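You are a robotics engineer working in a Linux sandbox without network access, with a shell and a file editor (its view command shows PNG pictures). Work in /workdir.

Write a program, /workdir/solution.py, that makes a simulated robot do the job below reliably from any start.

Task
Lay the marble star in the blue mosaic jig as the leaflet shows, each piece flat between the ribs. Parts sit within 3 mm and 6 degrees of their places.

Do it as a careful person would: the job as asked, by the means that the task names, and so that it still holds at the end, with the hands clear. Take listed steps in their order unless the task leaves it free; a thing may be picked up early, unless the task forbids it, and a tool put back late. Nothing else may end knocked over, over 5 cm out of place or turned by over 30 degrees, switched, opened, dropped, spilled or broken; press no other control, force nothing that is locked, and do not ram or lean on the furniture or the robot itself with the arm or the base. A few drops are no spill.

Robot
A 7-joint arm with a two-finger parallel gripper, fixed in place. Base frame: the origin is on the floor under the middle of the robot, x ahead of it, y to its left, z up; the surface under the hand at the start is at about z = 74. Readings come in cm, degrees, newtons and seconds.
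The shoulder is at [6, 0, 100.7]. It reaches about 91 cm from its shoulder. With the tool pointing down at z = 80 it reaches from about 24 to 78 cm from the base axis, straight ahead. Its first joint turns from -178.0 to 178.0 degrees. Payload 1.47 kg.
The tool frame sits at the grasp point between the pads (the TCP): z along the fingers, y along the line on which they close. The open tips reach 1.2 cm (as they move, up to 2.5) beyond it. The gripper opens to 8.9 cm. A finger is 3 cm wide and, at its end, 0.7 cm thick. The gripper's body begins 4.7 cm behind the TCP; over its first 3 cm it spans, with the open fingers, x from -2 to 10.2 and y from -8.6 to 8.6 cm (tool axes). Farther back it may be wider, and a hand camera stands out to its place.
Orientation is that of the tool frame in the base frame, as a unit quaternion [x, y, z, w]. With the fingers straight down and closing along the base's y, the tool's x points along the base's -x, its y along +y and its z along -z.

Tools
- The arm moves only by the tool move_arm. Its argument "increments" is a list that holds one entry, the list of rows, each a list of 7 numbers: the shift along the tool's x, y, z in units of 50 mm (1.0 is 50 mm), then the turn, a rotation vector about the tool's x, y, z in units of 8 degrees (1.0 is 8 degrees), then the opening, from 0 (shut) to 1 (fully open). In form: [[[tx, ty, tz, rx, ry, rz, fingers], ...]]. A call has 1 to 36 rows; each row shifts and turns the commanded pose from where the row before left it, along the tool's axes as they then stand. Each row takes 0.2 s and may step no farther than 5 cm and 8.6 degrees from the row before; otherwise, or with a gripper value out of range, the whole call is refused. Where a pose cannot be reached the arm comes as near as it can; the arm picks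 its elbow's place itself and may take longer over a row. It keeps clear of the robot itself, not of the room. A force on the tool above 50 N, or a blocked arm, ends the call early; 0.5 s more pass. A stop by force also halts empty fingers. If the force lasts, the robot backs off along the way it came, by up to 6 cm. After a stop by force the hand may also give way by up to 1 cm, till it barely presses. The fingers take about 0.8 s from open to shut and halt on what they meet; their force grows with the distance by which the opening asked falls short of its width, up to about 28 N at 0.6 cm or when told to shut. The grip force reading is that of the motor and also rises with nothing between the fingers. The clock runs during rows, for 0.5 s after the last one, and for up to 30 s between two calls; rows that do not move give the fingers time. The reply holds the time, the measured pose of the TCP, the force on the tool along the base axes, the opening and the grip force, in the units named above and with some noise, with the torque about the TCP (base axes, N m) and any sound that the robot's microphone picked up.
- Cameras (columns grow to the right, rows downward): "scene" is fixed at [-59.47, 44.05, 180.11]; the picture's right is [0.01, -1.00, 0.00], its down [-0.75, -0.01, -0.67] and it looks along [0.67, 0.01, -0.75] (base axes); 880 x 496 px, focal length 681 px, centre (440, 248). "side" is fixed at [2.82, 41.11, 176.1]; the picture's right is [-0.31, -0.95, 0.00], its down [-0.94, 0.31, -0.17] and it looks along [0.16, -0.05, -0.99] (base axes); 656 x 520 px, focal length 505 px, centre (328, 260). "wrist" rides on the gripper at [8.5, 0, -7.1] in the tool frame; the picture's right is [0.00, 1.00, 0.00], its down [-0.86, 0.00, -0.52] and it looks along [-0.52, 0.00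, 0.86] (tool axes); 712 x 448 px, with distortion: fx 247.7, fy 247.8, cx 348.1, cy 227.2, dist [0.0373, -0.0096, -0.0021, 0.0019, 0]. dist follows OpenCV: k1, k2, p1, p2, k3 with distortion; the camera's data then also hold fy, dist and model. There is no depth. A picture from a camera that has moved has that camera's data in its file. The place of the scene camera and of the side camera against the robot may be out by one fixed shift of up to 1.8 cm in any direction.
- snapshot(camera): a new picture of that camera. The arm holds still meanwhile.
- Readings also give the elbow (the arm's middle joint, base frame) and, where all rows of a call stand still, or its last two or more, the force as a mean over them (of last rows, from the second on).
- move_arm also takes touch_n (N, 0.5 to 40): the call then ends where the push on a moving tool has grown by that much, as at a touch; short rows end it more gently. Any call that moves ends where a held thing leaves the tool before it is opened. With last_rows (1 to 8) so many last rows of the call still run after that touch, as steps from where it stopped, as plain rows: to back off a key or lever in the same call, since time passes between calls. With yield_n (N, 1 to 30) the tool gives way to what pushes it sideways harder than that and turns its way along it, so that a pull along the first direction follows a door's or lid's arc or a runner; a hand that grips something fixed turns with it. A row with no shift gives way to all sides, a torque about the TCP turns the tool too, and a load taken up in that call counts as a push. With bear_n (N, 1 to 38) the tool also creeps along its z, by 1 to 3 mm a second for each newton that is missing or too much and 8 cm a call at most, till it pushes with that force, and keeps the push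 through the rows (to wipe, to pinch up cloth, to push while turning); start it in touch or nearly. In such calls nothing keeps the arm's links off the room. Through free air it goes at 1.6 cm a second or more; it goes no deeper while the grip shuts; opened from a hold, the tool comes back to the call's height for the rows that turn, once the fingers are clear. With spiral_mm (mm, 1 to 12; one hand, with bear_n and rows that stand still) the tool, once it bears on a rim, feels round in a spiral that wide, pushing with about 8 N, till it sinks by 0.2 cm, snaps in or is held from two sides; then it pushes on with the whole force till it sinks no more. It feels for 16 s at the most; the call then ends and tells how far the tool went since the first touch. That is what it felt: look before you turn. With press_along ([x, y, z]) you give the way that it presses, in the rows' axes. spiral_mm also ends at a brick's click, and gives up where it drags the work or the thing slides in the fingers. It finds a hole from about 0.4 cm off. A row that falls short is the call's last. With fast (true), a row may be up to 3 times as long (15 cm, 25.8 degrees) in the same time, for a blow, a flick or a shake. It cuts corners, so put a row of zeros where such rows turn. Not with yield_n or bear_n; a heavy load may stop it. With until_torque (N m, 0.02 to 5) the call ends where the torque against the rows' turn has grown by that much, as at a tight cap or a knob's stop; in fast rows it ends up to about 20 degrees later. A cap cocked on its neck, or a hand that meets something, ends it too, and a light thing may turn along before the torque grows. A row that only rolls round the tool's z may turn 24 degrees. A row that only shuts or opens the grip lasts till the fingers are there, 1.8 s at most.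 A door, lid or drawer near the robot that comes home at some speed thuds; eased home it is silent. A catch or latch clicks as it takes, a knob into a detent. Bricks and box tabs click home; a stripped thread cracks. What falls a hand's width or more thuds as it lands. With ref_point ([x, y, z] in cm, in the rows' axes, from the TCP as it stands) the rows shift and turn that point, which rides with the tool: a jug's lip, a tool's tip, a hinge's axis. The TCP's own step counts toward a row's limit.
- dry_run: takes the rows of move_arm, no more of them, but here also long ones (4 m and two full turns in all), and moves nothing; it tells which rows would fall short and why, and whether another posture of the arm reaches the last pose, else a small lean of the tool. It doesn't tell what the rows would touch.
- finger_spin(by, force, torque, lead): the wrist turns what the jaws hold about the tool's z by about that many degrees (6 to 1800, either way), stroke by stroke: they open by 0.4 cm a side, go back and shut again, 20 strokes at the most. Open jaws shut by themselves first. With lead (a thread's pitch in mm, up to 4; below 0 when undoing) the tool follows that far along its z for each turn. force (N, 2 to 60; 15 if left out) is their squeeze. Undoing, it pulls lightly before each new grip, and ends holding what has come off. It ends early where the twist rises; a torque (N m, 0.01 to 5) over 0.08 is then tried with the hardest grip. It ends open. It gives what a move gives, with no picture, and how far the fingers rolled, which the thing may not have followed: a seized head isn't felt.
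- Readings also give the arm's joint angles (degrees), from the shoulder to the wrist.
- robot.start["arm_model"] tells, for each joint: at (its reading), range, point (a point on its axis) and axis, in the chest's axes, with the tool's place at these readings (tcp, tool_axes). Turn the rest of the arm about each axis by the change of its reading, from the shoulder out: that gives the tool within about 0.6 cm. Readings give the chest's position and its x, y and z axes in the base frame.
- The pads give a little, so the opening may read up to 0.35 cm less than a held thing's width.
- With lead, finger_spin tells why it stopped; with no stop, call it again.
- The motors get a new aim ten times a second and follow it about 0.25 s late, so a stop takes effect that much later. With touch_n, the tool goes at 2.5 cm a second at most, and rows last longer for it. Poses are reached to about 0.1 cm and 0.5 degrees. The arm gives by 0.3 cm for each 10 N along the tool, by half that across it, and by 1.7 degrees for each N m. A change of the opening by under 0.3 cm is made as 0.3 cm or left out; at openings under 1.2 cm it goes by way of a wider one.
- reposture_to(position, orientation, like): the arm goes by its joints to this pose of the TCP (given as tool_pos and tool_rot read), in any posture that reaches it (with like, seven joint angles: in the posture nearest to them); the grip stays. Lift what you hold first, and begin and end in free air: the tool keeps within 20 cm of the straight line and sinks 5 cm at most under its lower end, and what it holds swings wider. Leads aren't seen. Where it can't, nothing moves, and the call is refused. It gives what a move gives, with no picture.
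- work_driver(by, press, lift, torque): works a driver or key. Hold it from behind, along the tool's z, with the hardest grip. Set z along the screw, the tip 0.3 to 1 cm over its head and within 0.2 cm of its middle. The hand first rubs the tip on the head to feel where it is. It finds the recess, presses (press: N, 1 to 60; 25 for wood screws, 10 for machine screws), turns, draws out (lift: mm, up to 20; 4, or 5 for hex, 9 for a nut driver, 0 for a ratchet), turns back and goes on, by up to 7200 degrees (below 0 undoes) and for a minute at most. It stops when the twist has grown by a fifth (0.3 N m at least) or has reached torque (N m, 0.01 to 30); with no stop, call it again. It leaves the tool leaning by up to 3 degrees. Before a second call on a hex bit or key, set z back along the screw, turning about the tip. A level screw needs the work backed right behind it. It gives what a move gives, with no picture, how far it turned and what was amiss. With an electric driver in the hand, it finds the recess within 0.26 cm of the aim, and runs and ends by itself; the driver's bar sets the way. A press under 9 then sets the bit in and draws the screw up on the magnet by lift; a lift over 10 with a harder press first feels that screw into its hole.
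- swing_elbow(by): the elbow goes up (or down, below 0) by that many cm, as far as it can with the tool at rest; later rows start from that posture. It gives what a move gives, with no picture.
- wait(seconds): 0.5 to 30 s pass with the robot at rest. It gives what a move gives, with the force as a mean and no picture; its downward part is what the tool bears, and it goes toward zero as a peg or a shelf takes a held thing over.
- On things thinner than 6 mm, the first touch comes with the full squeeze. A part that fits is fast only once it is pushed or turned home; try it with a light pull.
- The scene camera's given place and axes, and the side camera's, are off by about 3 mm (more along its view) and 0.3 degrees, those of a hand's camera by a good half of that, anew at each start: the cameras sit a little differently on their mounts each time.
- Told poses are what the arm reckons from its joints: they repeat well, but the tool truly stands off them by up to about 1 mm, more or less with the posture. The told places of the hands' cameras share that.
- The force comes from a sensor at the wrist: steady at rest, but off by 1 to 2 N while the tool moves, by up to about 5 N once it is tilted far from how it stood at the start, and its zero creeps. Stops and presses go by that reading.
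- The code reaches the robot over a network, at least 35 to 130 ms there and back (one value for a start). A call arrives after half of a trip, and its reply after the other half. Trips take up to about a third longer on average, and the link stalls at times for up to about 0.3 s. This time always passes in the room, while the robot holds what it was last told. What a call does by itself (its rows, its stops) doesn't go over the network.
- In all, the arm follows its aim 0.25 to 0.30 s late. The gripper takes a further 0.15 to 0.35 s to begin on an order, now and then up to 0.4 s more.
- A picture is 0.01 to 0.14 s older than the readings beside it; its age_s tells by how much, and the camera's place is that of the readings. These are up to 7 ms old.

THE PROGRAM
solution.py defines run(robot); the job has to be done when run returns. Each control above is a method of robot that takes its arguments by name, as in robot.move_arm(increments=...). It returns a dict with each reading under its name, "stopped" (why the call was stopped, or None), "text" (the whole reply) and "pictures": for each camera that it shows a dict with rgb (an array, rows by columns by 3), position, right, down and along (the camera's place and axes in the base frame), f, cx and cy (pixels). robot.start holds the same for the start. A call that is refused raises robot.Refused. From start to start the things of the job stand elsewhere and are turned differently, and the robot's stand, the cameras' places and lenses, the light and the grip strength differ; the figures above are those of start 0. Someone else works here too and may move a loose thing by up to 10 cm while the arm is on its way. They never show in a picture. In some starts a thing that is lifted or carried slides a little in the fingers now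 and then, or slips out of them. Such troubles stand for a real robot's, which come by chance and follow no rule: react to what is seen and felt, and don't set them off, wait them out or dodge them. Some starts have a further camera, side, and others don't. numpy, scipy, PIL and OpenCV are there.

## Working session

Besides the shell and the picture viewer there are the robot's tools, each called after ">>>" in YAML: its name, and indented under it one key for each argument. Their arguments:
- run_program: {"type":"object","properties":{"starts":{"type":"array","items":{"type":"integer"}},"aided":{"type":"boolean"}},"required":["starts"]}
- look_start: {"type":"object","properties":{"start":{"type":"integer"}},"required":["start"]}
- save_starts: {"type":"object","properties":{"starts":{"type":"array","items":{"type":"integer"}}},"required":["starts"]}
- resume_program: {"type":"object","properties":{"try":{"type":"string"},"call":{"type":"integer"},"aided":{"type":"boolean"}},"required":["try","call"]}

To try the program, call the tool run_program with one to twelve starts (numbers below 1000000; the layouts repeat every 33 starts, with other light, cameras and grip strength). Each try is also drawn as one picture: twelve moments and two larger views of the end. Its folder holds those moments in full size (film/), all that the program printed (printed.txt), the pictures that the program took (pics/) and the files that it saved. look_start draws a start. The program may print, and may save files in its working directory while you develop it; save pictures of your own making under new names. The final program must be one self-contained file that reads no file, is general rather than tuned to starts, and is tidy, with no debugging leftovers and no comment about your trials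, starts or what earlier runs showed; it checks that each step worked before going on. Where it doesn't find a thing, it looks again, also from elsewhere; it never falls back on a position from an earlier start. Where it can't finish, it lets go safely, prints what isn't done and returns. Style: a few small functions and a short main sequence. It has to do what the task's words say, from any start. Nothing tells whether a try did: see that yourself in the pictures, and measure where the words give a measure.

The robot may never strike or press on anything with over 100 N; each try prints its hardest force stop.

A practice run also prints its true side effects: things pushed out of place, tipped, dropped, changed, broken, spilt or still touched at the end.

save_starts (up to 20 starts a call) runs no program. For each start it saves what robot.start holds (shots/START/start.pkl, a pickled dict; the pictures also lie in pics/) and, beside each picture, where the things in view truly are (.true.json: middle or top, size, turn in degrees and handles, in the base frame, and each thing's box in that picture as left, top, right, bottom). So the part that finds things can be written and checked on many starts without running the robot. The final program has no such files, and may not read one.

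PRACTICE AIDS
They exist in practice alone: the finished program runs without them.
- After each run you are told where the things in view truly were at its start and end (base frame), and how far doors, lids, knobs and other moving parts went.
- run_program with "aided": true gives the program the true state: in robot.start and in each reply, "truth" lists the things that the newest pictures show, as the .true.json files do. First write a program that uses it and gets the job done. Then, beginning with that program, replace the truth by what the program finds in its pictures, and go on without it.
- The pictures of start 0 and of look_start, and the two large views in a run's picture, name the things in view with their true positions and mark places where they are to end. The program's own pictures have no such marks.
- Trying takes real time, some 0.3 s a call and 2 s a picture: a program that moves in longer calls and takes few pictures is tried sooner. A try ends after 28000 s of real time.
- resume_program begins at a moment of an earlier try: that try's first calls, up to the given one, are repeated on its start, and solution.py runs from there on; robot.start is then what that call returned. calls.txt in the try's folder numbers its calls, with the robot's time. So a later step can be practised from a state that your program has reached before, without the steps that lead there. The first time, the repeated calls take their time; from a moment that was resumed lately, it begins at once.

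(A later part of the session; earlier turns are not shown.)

```bash
cd /workdir && ls && wc -l src/*.py && cat build.sh && cat src/a_head.py src/b_view.py
```

```text
base.py
build.sh
conv.py
dv.py
ed.py
grid.py
jiggeo.py
mont.py
pics
rep.py
runs
shots
solution.py
src
start0
t_b.py
t_bev.py
t_close.py
t_close2.py
t_col.py
t_d.py
t_det.py
t_det2.py
t_e.py
t_f.py
t_g.py
t_h.py
t_i.py
t_j.py
t_k.py
t_lay.py
t_p.py
t_p2.py
t_p3.py
t_s.py
t_x.py
tt.py
util.py
v
   72 src/a_head.py
  224 src/b_view.py
  157 src/c_arm.py
  258 src/d_pieces.py
  547 src/e_job.py
   54 src/x_exp1.py
   28 src/x_exp2.py
   18 src/x_exp3.py
   12 src/x_exp4.py
   37 src/z_dev.py
 1407 total
#!/bin/bash
# build.sh main-part [dev]
cd /workdir; cat src/a_head.py src/b_view.py src/c_arm.py src/d_pieces.py $(ls src/[e-w]_*.py 2>/dev/null) $@ > solution.py
"""Lay the marble star in the blue jig: green diamonds, red diamonds, white triangles, black squares.

Lengths are in cm, angles in degrees, forces in N. Poses are 4 x 4 matrices in the base frame.
"""
from contextlib import suppress
from copy import copy
from dataclasses import dataclass
from itertools import product

import cv2
import numpy as np
from scipy.ndimage import gaussian_filter1d, map_coordinates
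from scipy.optimize import least_squares
from scipy.spatial.transform import Rotation

TABLE = 74.0
THICK = 1.8                      # of every piece
STAR = 5.4                       # edge of the star, along the middle of a rib
RIM_IN, RIM_OUT = 9.13, 9.79     # half widths of the jig's rim
LUG = 2.4                        # size of the lugs by which the jig is screwed down
FLOOR, RIB, RIM = 0.8, 1.13, 1.2  # heights in the jig, over the table
FULL_OPEN, PAD = 8.89, 3.0       # the gripper's opening and the width of a finger


# ---------------------------------------------------------------- geometry

def wrap(angle, period=360.0):
    return (angle + period / 2) % period - period / 2


def unit(angle):
    return np.array([np.cos(np.radians(angle)), np.sin(np.radians(angle)), 0.0])


def frame(xyz=(0, 0, 0), yaw=0.0, pitch=0.0, roll=0.0):
    pose = np.eye(4)
    pose[:3, :3] = Rotation.from_euler("ZYX", [yaw, pitch, roll], degrees=True).as_matrix()
    pose[:3, 3] = xyz
    return pose


def nudged(pose, step):
    """The pose shifted by step[:3] and turned by step[3:], both along its own axes."""
    change = frame(step[:3])
    change[:3, :3] = Rotation.from_rotvec(step[3:], degrees=True).as_matrix()
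    return pose @ change


def apply(pose, points):
    return np.asarray(points, float) @ pose[:3, :3].T + pose[:3, 3]


def yaw_of(pose):
    return np.degrees(np.arctan2(pose[1, 0], pose[0, 0]))


def tilt_of(pose):
    return np.degrees(np.arccos(min(1.0, abs(pose[2, 2]))))


def flat_distance(a, b):
    return np.hypot(a[0] - b[0], a[1] - b[1])


def lattice(xs, ys, zs):
    return np.stack(np.meshgrid(xs, ys, zs, indexing="ij"), -1).reshape(-1, 3).astype(float)


def robust(errors, scale):
    """Lets errors beyond the scale count for little in a fit."""
    return scale * np.arcsinh(errors / scale)


# ---------------------------------------------------------------- pictures

WOOD, BLUE, GREEN, RED, WHITE, GREY, BLACK, OTHER, HIDDEN = range(9)


def materials(rgb):
    """Labels each pixel by its colour and brightness against those of the table's wood."""
    r, g, b = np.moveaxis(np.log(cv2.GaussianBlur(rgb, (0, 0), 0.7) + 8), -1, 0)
    u, v, light = r - g, b - g, (r + g + b) / 3
    wood = (u > 0.03) & (u < 0.35) & (v < -0.1) & (light > 4.3)
    base = [np.median(x[wood]) for x in (u, v, light)] if wood.mean() > 0.02 else (0.17, -0.26, 5.0)
    u, v, light = u - base[0], v - base[1], light - base[2]
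    return np.uint8(np.select(
        [(u < -0.34) & (v > 0.33), (u < -0.3) & (v < 0.25), u > 0.2, (abs(u) < 0.14) & (v < 0.13) & (light > -0.7),
         light < -0.4, (v > 0.13) & (light > 0.05), v > 0.13],
        [BLUE, GREEN, RED, WOOD, BLACK, WHITE, GREY], OTHER))


def told_pose(picture):
    u, _, vt = np.linalg.svd(np.array([picture[k] for k in ("right", "down", "along")]).T)
    pose = frame(picture["position"])
    pose[:3, :3] = u @ vt
    return pose


class View:
    """A picture with its camera."""

    def __init__(self, picture, pose):
        self.rgb = np.float32(picture["rgb"])
        self.pose = pose
        self.focal = np.array([picture["f"], picture.get("fy", picture["f"])])
        self.centre = np.array([picture["cx"], picture["cy"]])
        self.dist = np.array(picture.get("dist", np.zeros(5)), float)
        self.labels = materials(self.rgb)
        self.clear = np.zeros(self.rgb.shape[:2], np.uint8)
        self.clear[3:-3, 3:-3] = 1

    def project(self, points, pose=None):
        pose = self.pose if pose is None else pose
        q = (points - pose[:3, 3]) @ pose[:3, :3]
        depth = np.maximum(q[..., 2], 1e-3)
        x, y = np.clip(q[..., 0] / depth, -2, 2), np.clip(q[..., 1] / depth, -2, 2)
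        k1, k2, p1, p2, k3 = self.dist
        r = x * x + y * y
        gain = 1 + r * (k1 + r * (k2 + r * k3))
        return self.centre + self.focal * np.stack(
            [x * gain + 2 * p1 * x * y + p2 * (r + 2 * x * x),
             y * gain + p1 * (r + 2 * y * y) + 2 * p2 * x * y], -1)

    def hide(self, corners, margin=2):
        """Marks a convex body as standing in the way."""
        local = apply(np.linalg.inv(self.pose), corners)
        ahead = np.abs(local[:, :2]).max(1) < 2 * local[:, 2]
        if ahead.any():
            hull = cv2.convexHull(np.int32(self.project(corners[ahead]).round()))
            cv2.fillConvexPoly(self.clear, hull, 0)
            cv2.polylines(self.clear, [hull], True, 0, 2 * margin)

    def without(self, bodies):
        """A copy of the view with these bodies hidden."""
        view = copy(self)
        view.clear = self.clear.copy()
        for corners in bodies:
            view.hide(corners)
        return view

    def sample(self, pixels):
        """Colours at the pixels (rows x columns x 2), and where they show the room."""
        pixels = np.float32(pixels)
        return (cv2.remap(self.rgb, pixels, None, cv2.INTER_CUBIC),
                cv2.remap(self.clear, pixels, None, cv2.INTER_NEAREST) > 0)

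    def labels_at(self, points):
        pixels = np.int32(self.project(points).round())
        x, y = pixels[..., 0].clip(0, self.clear.shape[1] - 1), pixels[..., 1].clip(0, self.clear.shape[0] - 1)
        return np.where(self.clear[y, x], self.labels[y, x], HIDDEN)

    def from_above(self, grid, z):
        """The picture redrawn on a level grid at height z."""
        return self.sample(self.project(np.dstack([grid, np.full(grid.shape[:2], z)])))

    def profiles(self, points, normals, offsets):
        """Colours across edges: gives the pixels, their normals, the colours and which are usable."""
        at = self.project(points)
        along = self.project(points + 0.01 * np.cross(normals, [0, 0, 1])) - at
        along /= np.linalg.norm(along, axis=1, keepdims=True) + 1e-9
        across = along[:, ::-1] * [-1, 1]
        across *= np.sign(np.sum((self.project(points + 0.01 * normals) - at) * across, 1))[:, None]
        line = at[:, None] + offsets[:, None] * across[:, None]
        colours, clear = zip(*(self.sample(line + k * along[:, None]) for k in (-1.5, -0.5, 0.5, 1.5)))
        return at, across, np.mean(colours, 0), np.all(clear, (0, 2))


def level_grid(centre, half, step):
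    ticks = np.arange(-half, half + step / 2, step)
    return np.dstack(np.meshgrid(centre[0] + ticks, centre[1] + ticks))


def is_blue(rgb):
    r, g, b = np.moveaxis(rgb, -1, 0)
    return (r < 0.62 * b) & (g < 0.92 * b) & (g > 1.15 * r) & (b > 45)


def peaks(score, offsets):
    """For each row of the score: the offset of its peak, and its height (0 where it has none)."""
    rows, best = np.arange(len(score)), score.argmax(1)
    k = best.clip(1, len(offsets) - 2)
    a, b, c = score[rows, k - 1], score[rows, k], score[rows, k + 1]
    shift = np.clip((a - c) / (2 * (a - 2 * b + c) - 1e-9), -1, 1)
    return offsets[k] + shift * (offsets[1] - offsets[0]), np.where(best == k, b, 0)


# ---------------------------------------------------------------- the jig

def spot_jig(view, centre, half):
    """Rough pose of the blue square in a view, and how much of it shows."""
    step = 0.3
    grid = level_grid(centre, half, step)
    rgb, clear = view.from_above(grid, TABLE + RIM)
    blue = np.float32(is_blue(rgb) & clear)
    local = level_grid((0, 0), 17, step)
    best = (0.0, None)
    for yaw in np.arange(-45, 45, 1.5):
        side = np.abs(local @ frame(yaw=yaw)[:2, :2]).max(2)
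        inside, ring = side < RIM_OUT, (side >= RIM_OUT) & (side < RIM_OUT + 2)
        score = cv2.filter2D(blue, -1, np.float32(1.0 * inside - ring) / inside.sum(), borderType=cv2.BORDER_CONSTANT)
        k = np.unravel_index(score.argmax(), score.shape)
        if score[k] > best[0]:
            best = (score[k], frame([*grid[k], TABLE], yaw))
    return best


def jig_edges():
    """Points and normals in the jig's frame: outer rim edge (sort 0), inner rim edge (1), ribs (2)."""
    rows = []
    for angle in range(0, 360, 90):
        out = unit(angle)
        for t in np.linspace(-8.5, 8.5, 25):
            rows.append((out * RIM_OUT + t * unit(angle + 90) + [0, 0, RIM], out, 0))
            rows.append((out * RIM_IN + t * unit(angle + 90) + [0, 0, RIM], -out, 1))
    for angle in range(0, 360, 45):
        for start, way in ((0, angle), (1, angle + 45), (1, angle - 45)):
            for t in np.linspace(0.2, 0.8, 5):
                rows.append((STAR * (start * unit(angle) + t * unit(way)) + [0, 0, RIB], unit(way + 90), 2))
    return [np.array(column) for column in zip(*rows)]


def match_jig(view, jig, search):
    """Finds the jig's edges near where they should be: (jig points, pixels, pixel normals)."""
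    points, normals, sort = jig_edges()
    offsets = np.arange(-search - 2, search + 2.1, 0.25)
    at, across, colours, clear = view.profiles(apply(jig, points), normals @ jig[:3, :3].T, offsets)
    grey = np.log(colours.mean(2) + 10)
    slope = gaussian_filter1d(grey, 2, axis=1, order=1) * 4
    ridge = -gaussian_filter1d(grey, 3, axis=1, order=2) * 16
    score = np.choose(sort[:, None], [np.abs(slope), -slope, ridge])
    shift, strength = peaks(score[:, 8:-8], offsets[8:-8])
    good = clear & (strength > 0.02) & is_blue(np.where(sort[:, None] == 0, colours[:, 0], colours.mean(1)))
    return points[good], (at + shift[:, None] * across)[good], across[good]


def fit_jig(views, jig):
    """Fits a nudge of the hand's camera on its mount (6 numbers) and the jig's x, y and yaw.

    Gives the jig's pose, the nudge and the share of the jig's edges that were found.
    """
    def moved(x):
        return nudged(jig, [x[6], x[7], 0, 0, 0, x[8]])

    def errors(x):
        return np.concatenate([np.sum((view.project(apply(moved(x), points), nudged(told, x[:6])) - pixels) * across, 1)
                               for view, told, (points, pixels, across) in zip(views, poses, matches)])

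    x, spread, poses = np.zeros(9), np.r_[[0.3] * 6, 2, 2, 5], [view.pose for view in views]
    for search in (7, 5, 3, 2, 1.5):
        matches = [match_jig(view, moved(x), search) for view in views]
        x = least_squares(lambda x: np.r_[robust(errors(x), 0.3), 0.4 * x / spread], x, x_scale=spread).x
        for view, told in zip(views, poses):
            view.pose = nudged(told, x[:6])
    return moved(x), x[:6], np.sum(np.abs(errors(x)) < 0.5) / (len(views) * len(jig_edges()[0]))


# ---------------------------------------------------------------- the leaflets

SHEET_WIDTH, SHEET_HEIGHT, SHEET_LEAN = 42.0, 29.7, 30.0
UP_SHEET = frame(pitch=SHEET_LEAN)[:3, 2]


def spot_leaflets(views, jig, bearing):
    """The sheets that lean behind the jig. A sheet's frame lies in the middle of its foot, z up along it."""
    step, found = 0.5, []
    xs, ys, ups = np.arange(RIM_OUT + 2, 45, step), np.arange(-100, 70, step), (-1.0, 1.0, 3.0, 6.0, 9.0)
    half = round(SHEET_WIDTH / 2 / step)
    ends = np.r_[[-1] * 3, [1] * 3, [0] * (2 * half - 5), [1] * 3, [-1] * 3] / 6
    for yaw in bearing + np.arange(-50, 50, 2):
        if abs(wrap(yaw - yaw_of(jig), 90)) > 12:
            continue
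        base = frame(jig[:3, 3], yaw)
        points = apply(base, lattice(xs, ys, [0]) + np.outer(ups, UP_SHEET)[:, None]).reshape(len(ups), len(xs), -1, 3)
        labels = np.array([view.labels_at(points) for view in views])
        seen = np.sum(labels != HIDDEN, 0)
        paper = np.sum((labels == WHITE) | (labels == GREY), 0) / np.maximum(seen, 1)
        foot = cv2.blur((paper[1] - paper[0]) * (seen[0] > 0), (2 * half + 1, 3))
        score = foot + 0.4 * cv2.filter2D(paper[1:].mean(0), -1, ends[None]) * (foot > 0.25)
        found += [(score[i, j], base @ frame([xs[i], ys[j], 0], pitch=SHEET_LEAN))
                  for j, i in enumerate(score.argmax(0)) if score[i, j] > 0.45]
    sheets = []
    for _, pose in sorted(found, key=lambda f: -f[0]):
        if all(abs(apply(np.linalg.inv(sheet), pose[:3, 3])[1]) > SHEET_WIDTH - 4 for sheet in sheets):
            sheets.append(pose)
    return sheets


def sheet_points(sheet):
    return apply(sheet, lattice([0], np.linspace(-0.5, 0.5, 22) * SHEET_WIDTH, np.linspace(0, SHEET_HEIGHT, 16)))


def sheet_distance(sheet, points):
    """How far the points are from the sheet and from the room behind it."""
    x, y, _ = apply(np.linalg.inv(sheet), points).T
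    over = points[:, 2] - TABLE - SHEET_HEIGHT * UP_SHEET[2]
    return np.linalg.norm(np.maximum(0, [-x, np.abs(y) - SHEET_WIDTH / 2, over]), axis=0)
```

```bash
cd /workdir && cat src/c_arm.py src/d_pieces.py
```

```text
# ---------------------------------------------------------------- the arm

MAX_TURN = 172.0


def tip_length(width):
    """How far the finger tips reach beyond the TCP; they swing out on links as the gripper shuts."""
    return np.sqrt(5.5 ** 2 - (3.55 - (FULL_OPEN - width) / 2) ** 2) - 3.0


def reach(lean):
    """How far from the shoulder the TCP gets, low over the table, with the arm stretched."""
    cos, sin, _ = unit(lean)
    return np.sqrt(64.9 ** 2 - (23.4 - 24.7 * cos + 7.6 * sin) ** 2) + 24.7 * sin + 7.6 * cos


def raised(stance, by):
    return np.add(stance, [0, 0, by, 0, 0])


def hand_balls(width):
    """The hand as balls in the tool frame: rows of x, y, z and radius."""
    finger = np.array([(0, width / 2 + 0.3, 1, 1.6), (0, width / 2 + 0.9, -2, 2), (0, width / 2 + 2.4, -4.8, 2.2)])
    body = [(8.5, 0, -7.1, 2.4), (5, 0, -9, 3.5), (0, 0, -9, 5), (0, 0, -16, 6.5), (0, 0, -24, 6.5)]
    return np.vstack([finger, finger * [1, -1, 1, 1], body])


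def hide_hand(view, tool, width):
    """Marks what the fingers, their links and the gripper's body cover in the hand's picture."""
    pad, tip = width / 2, tip_length(width)
    parts = [lattice((-1.55, 1.55), (pad, pad + 0.75), (tip, tip - 4)),
             lattice((-1.55, 1.55), (pad + 0.3, pad + 1.3), (tip - 1.8, tip - 5)),
             np.vstack([lattice((-1.7, 1.7), (pad + 0.3, pad + 1.8), (tip - 3.6, tip - 5)),
                        lattice((-1.7, 1.7), (pad + 0.3, pad + 4.6), (tip - 6.4, tip - 7))])]
    for side in (1, -1):
        for part in parts:
            view.hide(apply(tool, part * [1, side, 1]), 1)
    view.clear[int(view.project(apply(tool, [2, 0, -4.4]))[1]):] = 0


class Arm:
    """Moves the hand through stances: x, y, z, turn and lean.

    Turn is the direction of the hand's camera, counted from straight out from the shoulder; it is
    near the last joint's angle and so must not wrap. Lean tips the fingers away from the shoulder.
    """

    def __init__(self, robot):
        self.robot = robot
        self.reading = robot.start
        self.shoulder = np.add(robot.start["chest position"], robot.start["arm_model"]["point"][1])
        self.camera = np.linalg.inv(self.pose) @ told_pose(robot.start["pictures"]["wrist"])
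        self.width = FULL_OPEN
        self.aim = self.pose
        self.stance = np.r_[self.place, self.turn_to(self.place, yaw_of(self.aim)), 0.0]
        self.stance[3] = wrap(self.stance[3] + robot.start["joint angles"][6]) - robot.start["joint angles"][6]

    @property
    def place(self):
        return np.array(self.reading["tool_pos"], float)

    @property
    def pose(self):
        pose = frame(self.place)
        pose[:3, :3] = Rotation.from_quat(self.reading["tool_rot"]).as_matrix()
        return pose

    @property
    def opening(self):
        return self.reading["gripper_width"]

    def bearing(self, point):
        return np.degrees(np.arctan2(point[1] - self.shoulder[1], point[0] - self.shoulder[0]))

    def turn_to(self, point, yaw):
        return wrap(yaw - self.bearing(point))

    def pose_at(self, stance):
        return frame(stance[:3], self.bearing(stance), -stance[4]) @ frame(yaw=stance[3], roll=180)

    def path(self, stances, step=4.0):
        """The way through the stances, cut into steps that a row can make."""
        path = [np.array(stances[0], float)]
        for goal in np.array(stances[1:], float):
            start = path[-1]
            swing = np.abs(goal - start)[3:].sum() + 1.3 * abs(self.bearing(goal) - self.bearing(start))
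            count = int(np.ceil(max(np.linalg.norm((goal - start)[:3]) / step, swing / 7.5, 1)))
            path += list(np.linspace(start, goal, count + 1)[1:])
        return path

    def rows(self, stances):
        """The rows that take the commanded pose through the stances."""
        rows = []
        for goal in map(self.pose_at, stances):
            step = np.linalg.inv(self.aim) @ goal
            turn = Rotation.from_matrix(step[:3, :3]).as_rotvec(degrees=True)
            step = np.r_[step[:3, 3] / max(1, np.linalg.norm(step[:3, 3]) / 4.9), turn / max(1, np.linalg.norm(turn) / 8.4)]
            self.aim = nudged(self.aim, step)
            rows.append([float(v) for v in (*step[:3] / 5, *step[3:] / 8, self.width / FULL_OPEN)])
        return rows

    def go(self, *stances, width=None, step=4.0, rest=1, **options):
        """Goes through the stances; tells whether it got there."""
        self.width = self.width if width is None else min(width, FULL_OPEN)
        path = self.path([self.stance, *stances], step)
        path = path[1:] + [path[-1]] * rest
        for first in range(0, len(path), 36):
            part = path[first:first + 36]
            self.reading = self.robot.move_arm(increments=[self.rows(part)], **options)
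            if self.reading["stopped"] or np.linalg.norm(self.place - self.aim[:3, 3]) > 0.8:
                self.aim = self.pose
                self.stance = np.r_[self.place, min(part, key=lambda s: np.linalg.norm(self.pose_at(s) - self.aim))[3:]]
                self.stance[3] += wrap(yaw_of(self.aim) - yaw_of(self.pose_at(self.stance)))
                return False
            self.stance = part[-1]
        if len(path) > rest + 2:
            self.correct_aim()
        return True

    def correct_aim(self):
        """Draws the reckoned commanded pose toward the measured one, so that errors don't add up."""
        off = np.linalg.inv(self.aim) @ self.pose
        step = np.r_[off[:3, 3], Rotation.from_matrix(off[:3, :3]).as_rotvec(degrees=True)]
        far = np.linalg.norm(step[:3]) > 0.2 or np.linalg.norm(step[3:]) > 0.8
        self.aim = nudged(self.aim, step * (1 if far else 0.25))

    def sink(self, stance, gently, **options):
        """Goes to the stance from above, the last cm gently, and stops at a touch."""
        return self.go(*(raised(stance, h) for h in np.arange(round(gently * 10), -1, -1) / 10),
                       step=0.5, touch_n=3.5, **options)

    def grip(self, width):
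        self.go(width=width, rest=4)

    def straighten(self):
        """Puts the elbow back on top and undoes the twist that the upper arm gathers as the hand turns."""
        if abs(self.reading["joint angles"][2]) > 30:
            self.reading = self.robot.swing_elbow(by=20)
        if abs(self.reading["joint angles"][2]) > 50:
            bearing, turn = self.bearing(self.place), self.stance[3]
            upright = np.r_[(self.shoulder + 44 * unit(bearing))[:2], TABLE + 21, turn, 0]
            self.go(raised(self.stance, max(0, upright[2] - self.stance[2])), upright)
            self.reading = self.robot.swing_elbow(by=20)
            with suppress(self.robot.Refused):
                self.reading = self.robot.reposture_to(
                    position=list(self.reading["tool_pos"]), orientation=list(self.reading["tool_rot"]),
                    like=[float(angle) for angle in (bearing, 0, 0, 120, 0, 60, -turn)])
            self.aim = self.pose

    def look(self, camera="wrist"):
        picture = self.robot.snapshot(camera=camera)["pictures"][camera]
        if camera != "wrist":
            return View(picture, told_pose(picture))
        view = View(picture, self.pose @ self.camera)
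        hide_hand(view, self.pose, self.opening)
        return view

# ---------------------------------------------------------------- the pieces

@dataclass(eq=False)
class Pinch:
    """A way to hold a shape: the direction of the tool's x, and where the two pads touch the top edge."""
    heading: float
    middle: np.ndarray
    width: float
    touches: np.ndarray
    central: bool    # only such a pinch sets a piece exactly enough for laying it


@dataclass(eq=False)
class Shape:
    """A piece's frame lies in the middle of its top face. Headings are those of its central pinches."""
    name: str
    corners: np.ndarray
    period: int
    headings: tuple

    def __post_init__(self):
        self.corners = np.c_[self.corners, np.zeros(len(self.corners))]
        self.sides = np.roll(self.corners, -1, 0) - self.corners
        self.normals = np.cross(self.sides, [0, 0, 1]) / np.linalg.norm(self.sides, axis=1)[:, None]
        self.body = np.vstack([self.corners, self.corners - [0, 0, THICK]])
        self.border = self.outline(np.linspace(0.1, 0.9, 5))
        self.middle = self.corners.mean(0)
        self.face = np.vstack([self.middle + k * (self.border - self.middle) for k in (0.25, 0.5, 0.75)])
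        pinches = [self.pinch(heading, shift) for heading in np.arange(-180, 180, 22.5) for shift in np.arange(-4, 4.1, 0.5)]
        self.pinches = [pinch for pinch in pinches if pinch]

    def outline(self, shares):
        return (shares[:, None, None] * self.sides + self.corners).reshape(-1, 3)

    def covers(self, points, margin):
        return np.all(np.sum((points[:, None] - self.corners) * self.normals, 2) < margin, 1)

    def pinch(self, heading, shift):
        """The pinch with the pads that far off the origin, or None where they would squeeze the shape out."""
        points = self.outline(np.linspace(0, 1, 200))
        x, y = points @ unit(heading), points @ unit(heading + 90)
        under, well_under = np.abs(x - shift) < PAD / 2, np.abs(x - shift) < PAD / 2 - 0.3
        if not well_under.any() or np.ptp(y[well_under]) < max(1.5, np.ptp(y[under]) - 0.28):
            return None
        low, high = y[under].min(), y[under].max()
        a, b = (under & (np.abs(y - edge) < 0.03) for edge in (low, high))
        if max(x[a].min() - x[b].max(), x[b].min() - x[a].max()) > 0.05:
            return None
        return Pinch(heading, shift * unit(heading) + (low + high) / 2 * unit(heading + 90), high - low,
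                     np.array([points[a].mean(0), points[b].mean(0)]), shift == 0 and heading in self.headings)


DIAMOND = Shape("diamond", [(4.465, 0), (0, 1.85), (-4.465, 0), (0, -1.85)], 180, (22.5, -22.5, 157.5, -157.5))
TRIANGLE = Shape("triangle", [(-1.668, 0), (1.668, -3.335), (1.668, 3.335)], 360, (90, -90))
SQUARE = Shape("square", [(2.5, -2.5), (2.5, 2.5), (-2.5, 2.5), (-2.5, -2.5)], 90, (0, 90, -180, -90))
SHAPES = {"green": DIAMOND, "red": DIAMOND, "white": TRIANGLE, "black": SQUARE}
LABELS = {"green": GREEN, "red": RED, "white": WHITE, "black": BLACK}


@dataclass(eq=False)
class Piece:
    colour: str
    pose: np.ndarray
    score: float = 0.0

    @property
    def shape(self):
        return SHAPES[self.colour]

    @property
    def place(self):
        return self.pose[:3, 3]

    @property
    def on_table(self):
        return self.place[2] < TABLE + THICK + 0.42

    def covers(self, points, margin):
        return self.shape.covers(apply(np.linalg.inv(self.pose), points), margin)


def line_strengths(view, grid, z, angles):
    """For each direction of the normal, how clearly a straight edge runs through each grid point, 0 to 1."""
    step = grid[0, 1, 0] - grid[0, 0, 0]
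    rgb, clear = view.from_above(grid, z)
    clear = cv2.erode(np.float32(clear), np.ones((3, 3)))[..., None]
    tone = cv2.GaussianBlur(np.log(rgb.clip(0) + 20), (0, 0), 0.8)
    dy, dx = (clear * d / np.float32(step) for d in np.gradient(tone, axis=(0, 1)))
    xx, xy, yy = (cv2.GaussianBlur(np.sum(a * b, 2), (0, 0), 0.5) for a, b in ((dx, dx), (dx, dy), (dy, dy)))
    local = level_grid((0, 0), step * np.ceil(2.0 / step), step)
    maps = []
    for angle in angles:
        nx, ny, _ = np.float32(unit(angle))
        across = nx * nx * xx + 2 * nx * ny * xy + ny * ny * yy
        slope = np.sqrt(np.maximum(0, across - 7 * (xx + yy - across)))
        kernel = np.maximum(0, 1 - np.abs(local @ [nx, ny]) / step) * (np.abs(local @ [ny, -nx]) < 1.9)
        maps.append(cv2.filter2D(slope / (slope + 0.4), -1, np.float32(kernel / kernel.sum())))
    return maps


def outline_guesses(view, centre, half, shapes, top, step=0.2):
    """Poses at which all sides of a shape lie on edges: a list of (shape, pose, how clearly)."""
    grid = level_grid(centre, half + 3, step)
    angles = np.arange(0, 180, 5.625)
    upper, lower = (line_strengths(view, grid, z, angles) for z in (top, top - THICK))
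    to_camera = np.float32(view.pose[:2, 3] - grid)
    votes = []
    for k, angle in enumerate(np.r_[angles, angles + 180]):
        facing = to_camera @ np.float32(unit(angle)[:2]) > 0
        a, b = upper[k % len(angles)], lower[k % len(angles)]
        vote = np.where(facing, 0.35 * (a + b) + 0.3 * np.maximum(a, b), a)
        votes.append(np.pad(np.log(vote + 0.03), 20, constant_values=-4))
    size, guesses = len(grid), []
    for shape in shapes:
        best, best_yaw = np.full((size, size), -9, np.float32), np.zeros((size, size))
        first = np.degrees(np.arctan2(shape.normals[:, 1], shape.normals[:, 0]))
        for yaw in np.arange(0, shape.period, 5.625):
            middles = apply(frame(yaw=yaw), shape.corners + shape.sides / 2)[:, :2]
            total = np.mean([votes[round((yaw + angle) / 5.625) % len(votes)][y:y + size, x:x + size]
                             for angle, (x, y) in zip(first, 20 + np.int32((middles / step).round()))], 0)
            best_yaw[total > best] = yaw
            best = np.maximum(best, total)
        summit = (best == cv2.dilate(best, np.ones((5, 5)))) & (best > np.log(0.22))
        guesses += [(shape, frame([*grid[k], top], best_yaw[k]), np.exp(best[k])) for k in zip(*np.nonzero(summit))]
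    return guesses


def edge_peak(view, points, normal, search, side=0.0):
    """The strongest edge along a straight run of points: (its pixel, its normal, its strength, usable points).

    The pixel belongs to the middle of the usable points. A side other than 0 limits the search there.
    """
    offsets = np.arange(-search - 1.5, search + 1.6, 0.25)
    _, across, colours, clear = view.profiles(points, np.tile(normal, (len(points), 1)), offsets)
    if clear.sum() < 4:
        return None
    slope = gaussian_filter1d(np.log(colours[clear].clip(0) + 20), 2, axis=1, order=1) * 4
    score = np.linalg.norm(np.median(slope, 0), axis=1) * np.exp(-0.5 * (offsets / (1.2 * search)) ** 2)
    (shift,), (strength,) = peaks((score * (offsets * side < side ** 2 + 1e-9))[None, 5:-5], offsets[5:-5])
    across = across[clear].mean(0)
    return view.project(points[clear].mean(0)) + shift * across, across, strength, clear


def match_piece(view, shape, pose, search, feet):
    """Looks for the middle of the piece's bevelled top edges and maybe for its foot, each edge in two halves.

    Gives rows of (point in the piece's frame, pixel, pixel normal, strength, trust, number of the half).
    """
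    camera, rows = apply(np.linalg.inv(pose), view.pose[:3, 3]), []
    for half in range(2 * len(shape.sides)):
        corner, side, normal = shape.corners[half // 2], shape.sides[half // 2], shape.normals[half // 2]
        edge = corner + (np.linspace(0.08, 0.5, 9) + 0.42 * (half % 2))[:, None] * side
        upper, lower = edge - 0.05 * normal - [0, 0, 0.06], edge - 0.025 * normal - [0, 0, THICK]
        a, b, c = view.project(apply(pose, [upper[0], upper[-1], lower[0]]))
        flank = abs(np.linalg.det([b - a, c - a])) / (np.linalg.norm(b - a) + 1e-9)
        if (camera - corner) @ normal < 0:
            lines = [(upper, 0, 1)]
        elif flank < 3.5:
            lines = [(lower if feet else upper, 0, 1)]
        else:
            lines = [(upper, 0.6 * flank, 0.4), (lower, -0.6 * flank, 1)][:1 + feet]
        for points, limit, trust in lines:
            peak = edge_peak(view, apply(pose, points), pose[:3, :3] @ normal, search, limit)
            if peak:
                pixel, across, strength, used = peak
                rows.append([*points[used].mean(0), *pixel, *across, strength, trust * strength / (strength + 0.05), half])
    return np.array(rows).reshape(-1, 10)


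# How far a piece may be off a guess: x, y, z and the turns about them.
FLAT = np.array([1.0, 1.0, 0.001, 0.01, 0.01, 10.0])
ANYHOW = np.array([1.0, 1.0, 1.0, 15.0, 15.0, 10.0])
HELD = np.array([0.5, 0.06, 0.02, 0.1, 0.2, 0.4])
CARRIED = np.array([0.05, 0.06, 0.07, 0.1, 0.5, 0.4])


def fit_piece(views, shape, guess, spread=FLAT, heading=0.0, feet=True):
    """Refines a pose on the edges; gives it and, for each side, how well it shows there (nan: hidden).

    The spread counts from the guess along the piece's axes, turned by the heading.
    """
    def moved(x):
        return nudged(guess @ axes, x) @ axes.T

    def errors(x):
        pose = moved(x)
        return np.concatenate([np.sum((view.project(apply(pose, m[:, :3])) - m[:, 3:5]) * m[:, 5:7], 1)
                               for view, m in zip(views, matches)])

    x, axes = np.zeros(6), frame(yaw=heading)
    for search in (5, 3, 3):
        matches = [match_piece(view, shape, moved(x), search, feet) for view in views]
        strength, trust, half = np.vstack(matches)[:, 7:].T
        if len(trust) < 4:
            return guess, np.zeros(len(shape.sides))
        x = least_squares(lambda x: np.r_[robust(errors(x), 0.15 * search) * trust, 0.4 * x / spread], x,
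                          x_scale=spread, max_nfev=15).x
    shown = np.exp(-0.5 * (errors(x) * np.maximum(trust, 0.5)) ** 2) * np.tanh(strength / 0.1)
    sides = [shown[half // 2 == k] for k in range(len(shape.sides))]
    return moved(x), np.array([(side.mean() + np.sort(side)[len(side) // 2:].mean()) / 2 if len(side) else np.nan
                               for side in sides])


def agreement(sides, hidden=0.4):
    """One figure for all sides, 0 to 1; it is low as soon as one side doesn't show."""
    return np.prod(0.02 + np.nan_to_num(sides, nan=hidden)) ** 0.5


def face_share(view, colour, pose):
    """How much of the top face has the piece's colour (glare counts in part); None where it is hidden."""
    face = view.labels_at(apply(pose, SHAPES[colour].face))
    if np.mean(face == HIDDEN) > 0.3:
        return None
    shares = np.bincount(face, minlength=HIDDEN + 1) / np.sum(face != HIDDEN)
    own = shares[LABELS[colour]]
    return own + min(0.9, 0.5 + 2 * own) * (shares[GREY] + shares[WHITE] * (colour != "white"))


def likeness(view, colour, pose, slack):
    """How much the view shows such a piece within the slack of that pose, and other things round it, 0 to 1."""
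    shape, inside = SHAPES[colour], face_share(view, colour, pose)
    if inside is None:
        return None
    camera = apply(np.linalg.inv(pose), view.pose[:3, 3])
    facing = np.sum((camera - shape.corners) * shape.normals, 1) > 0
    border = shape.border.reshape(5, -1, 3)
    rim = view.labels_at(apply(pose, border - (slack + np.linalg.norm(camera) / 150) * shape.normals))
    ring = view.labels_at(apply(pose, border + 0.5 * shape.normals - np.outer(facing, [0, 0, THICK])))
    bare = ((rim == WOOD) | (rim == BLUE)).mean(0)
    ground = np.sum((ring <= RED) & (ring != LABELS[colour])) / max(1, np.sum(ring != HIDDEN))
    return inside * (1 - 0.7 * bare.max()) * (1 - 0.4 * np.mean(ring == LABELS[colour])) * min(1, 0.4 + 1.2 * ground)


def rate(views, colour, pose, slack=0.1):
    scores = [s for s in (likeness(view, colour, pose, slack) for view in views) if s is not None]
    return np.mean(scores) if scores else 0.0


def spot_pieces(views, colours, centre, half, tops=(TABLE + THICK,), spread=FLAT):
    """All pieces of these colours that the views show round the centre, the likeliest first."""
    shapes = list(dict.fromkeys(SHAPES[c] for c in colours))
    guesses = [Piece(colour, pose, vote * rate(views, colour, pose, 0.45))
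               for view in views for top in tops for shape, pose, vote in outline_guesses(view, centre, half, shapes, top)
               for colour in colours if SHAPES[colour] is shape]
    found = []
    for guess in sorted((g for g in guesses if g.score > 0.18), key=lambda g: -g.score):
        if not any(flat_distance(guess.place, p.place) < 2.5 and p.score > 0.7 for p in found):
            pose, sides = fit_piece(views, guess.shape, guess.pose, spread)
            piece = Piece(guess.colour, pose, agreement(sides) * rate(views, guess.colour, pose))
            if piece.on_table and spread is not FLAT:
                piece.pose = fit_piece(views, piece.shape, frame([*piece.place[:2], TABLE + THICK], yaw_of(pose)))[0]
            found.append(piece)
    best = []
    for piece in sorted(found, key=lambda p: -p.score):
        if piece.score > 0.2 and all(flat_distance(piece.place, p.place) > 3 for p in best):
            best.append(piece)
    return best
```

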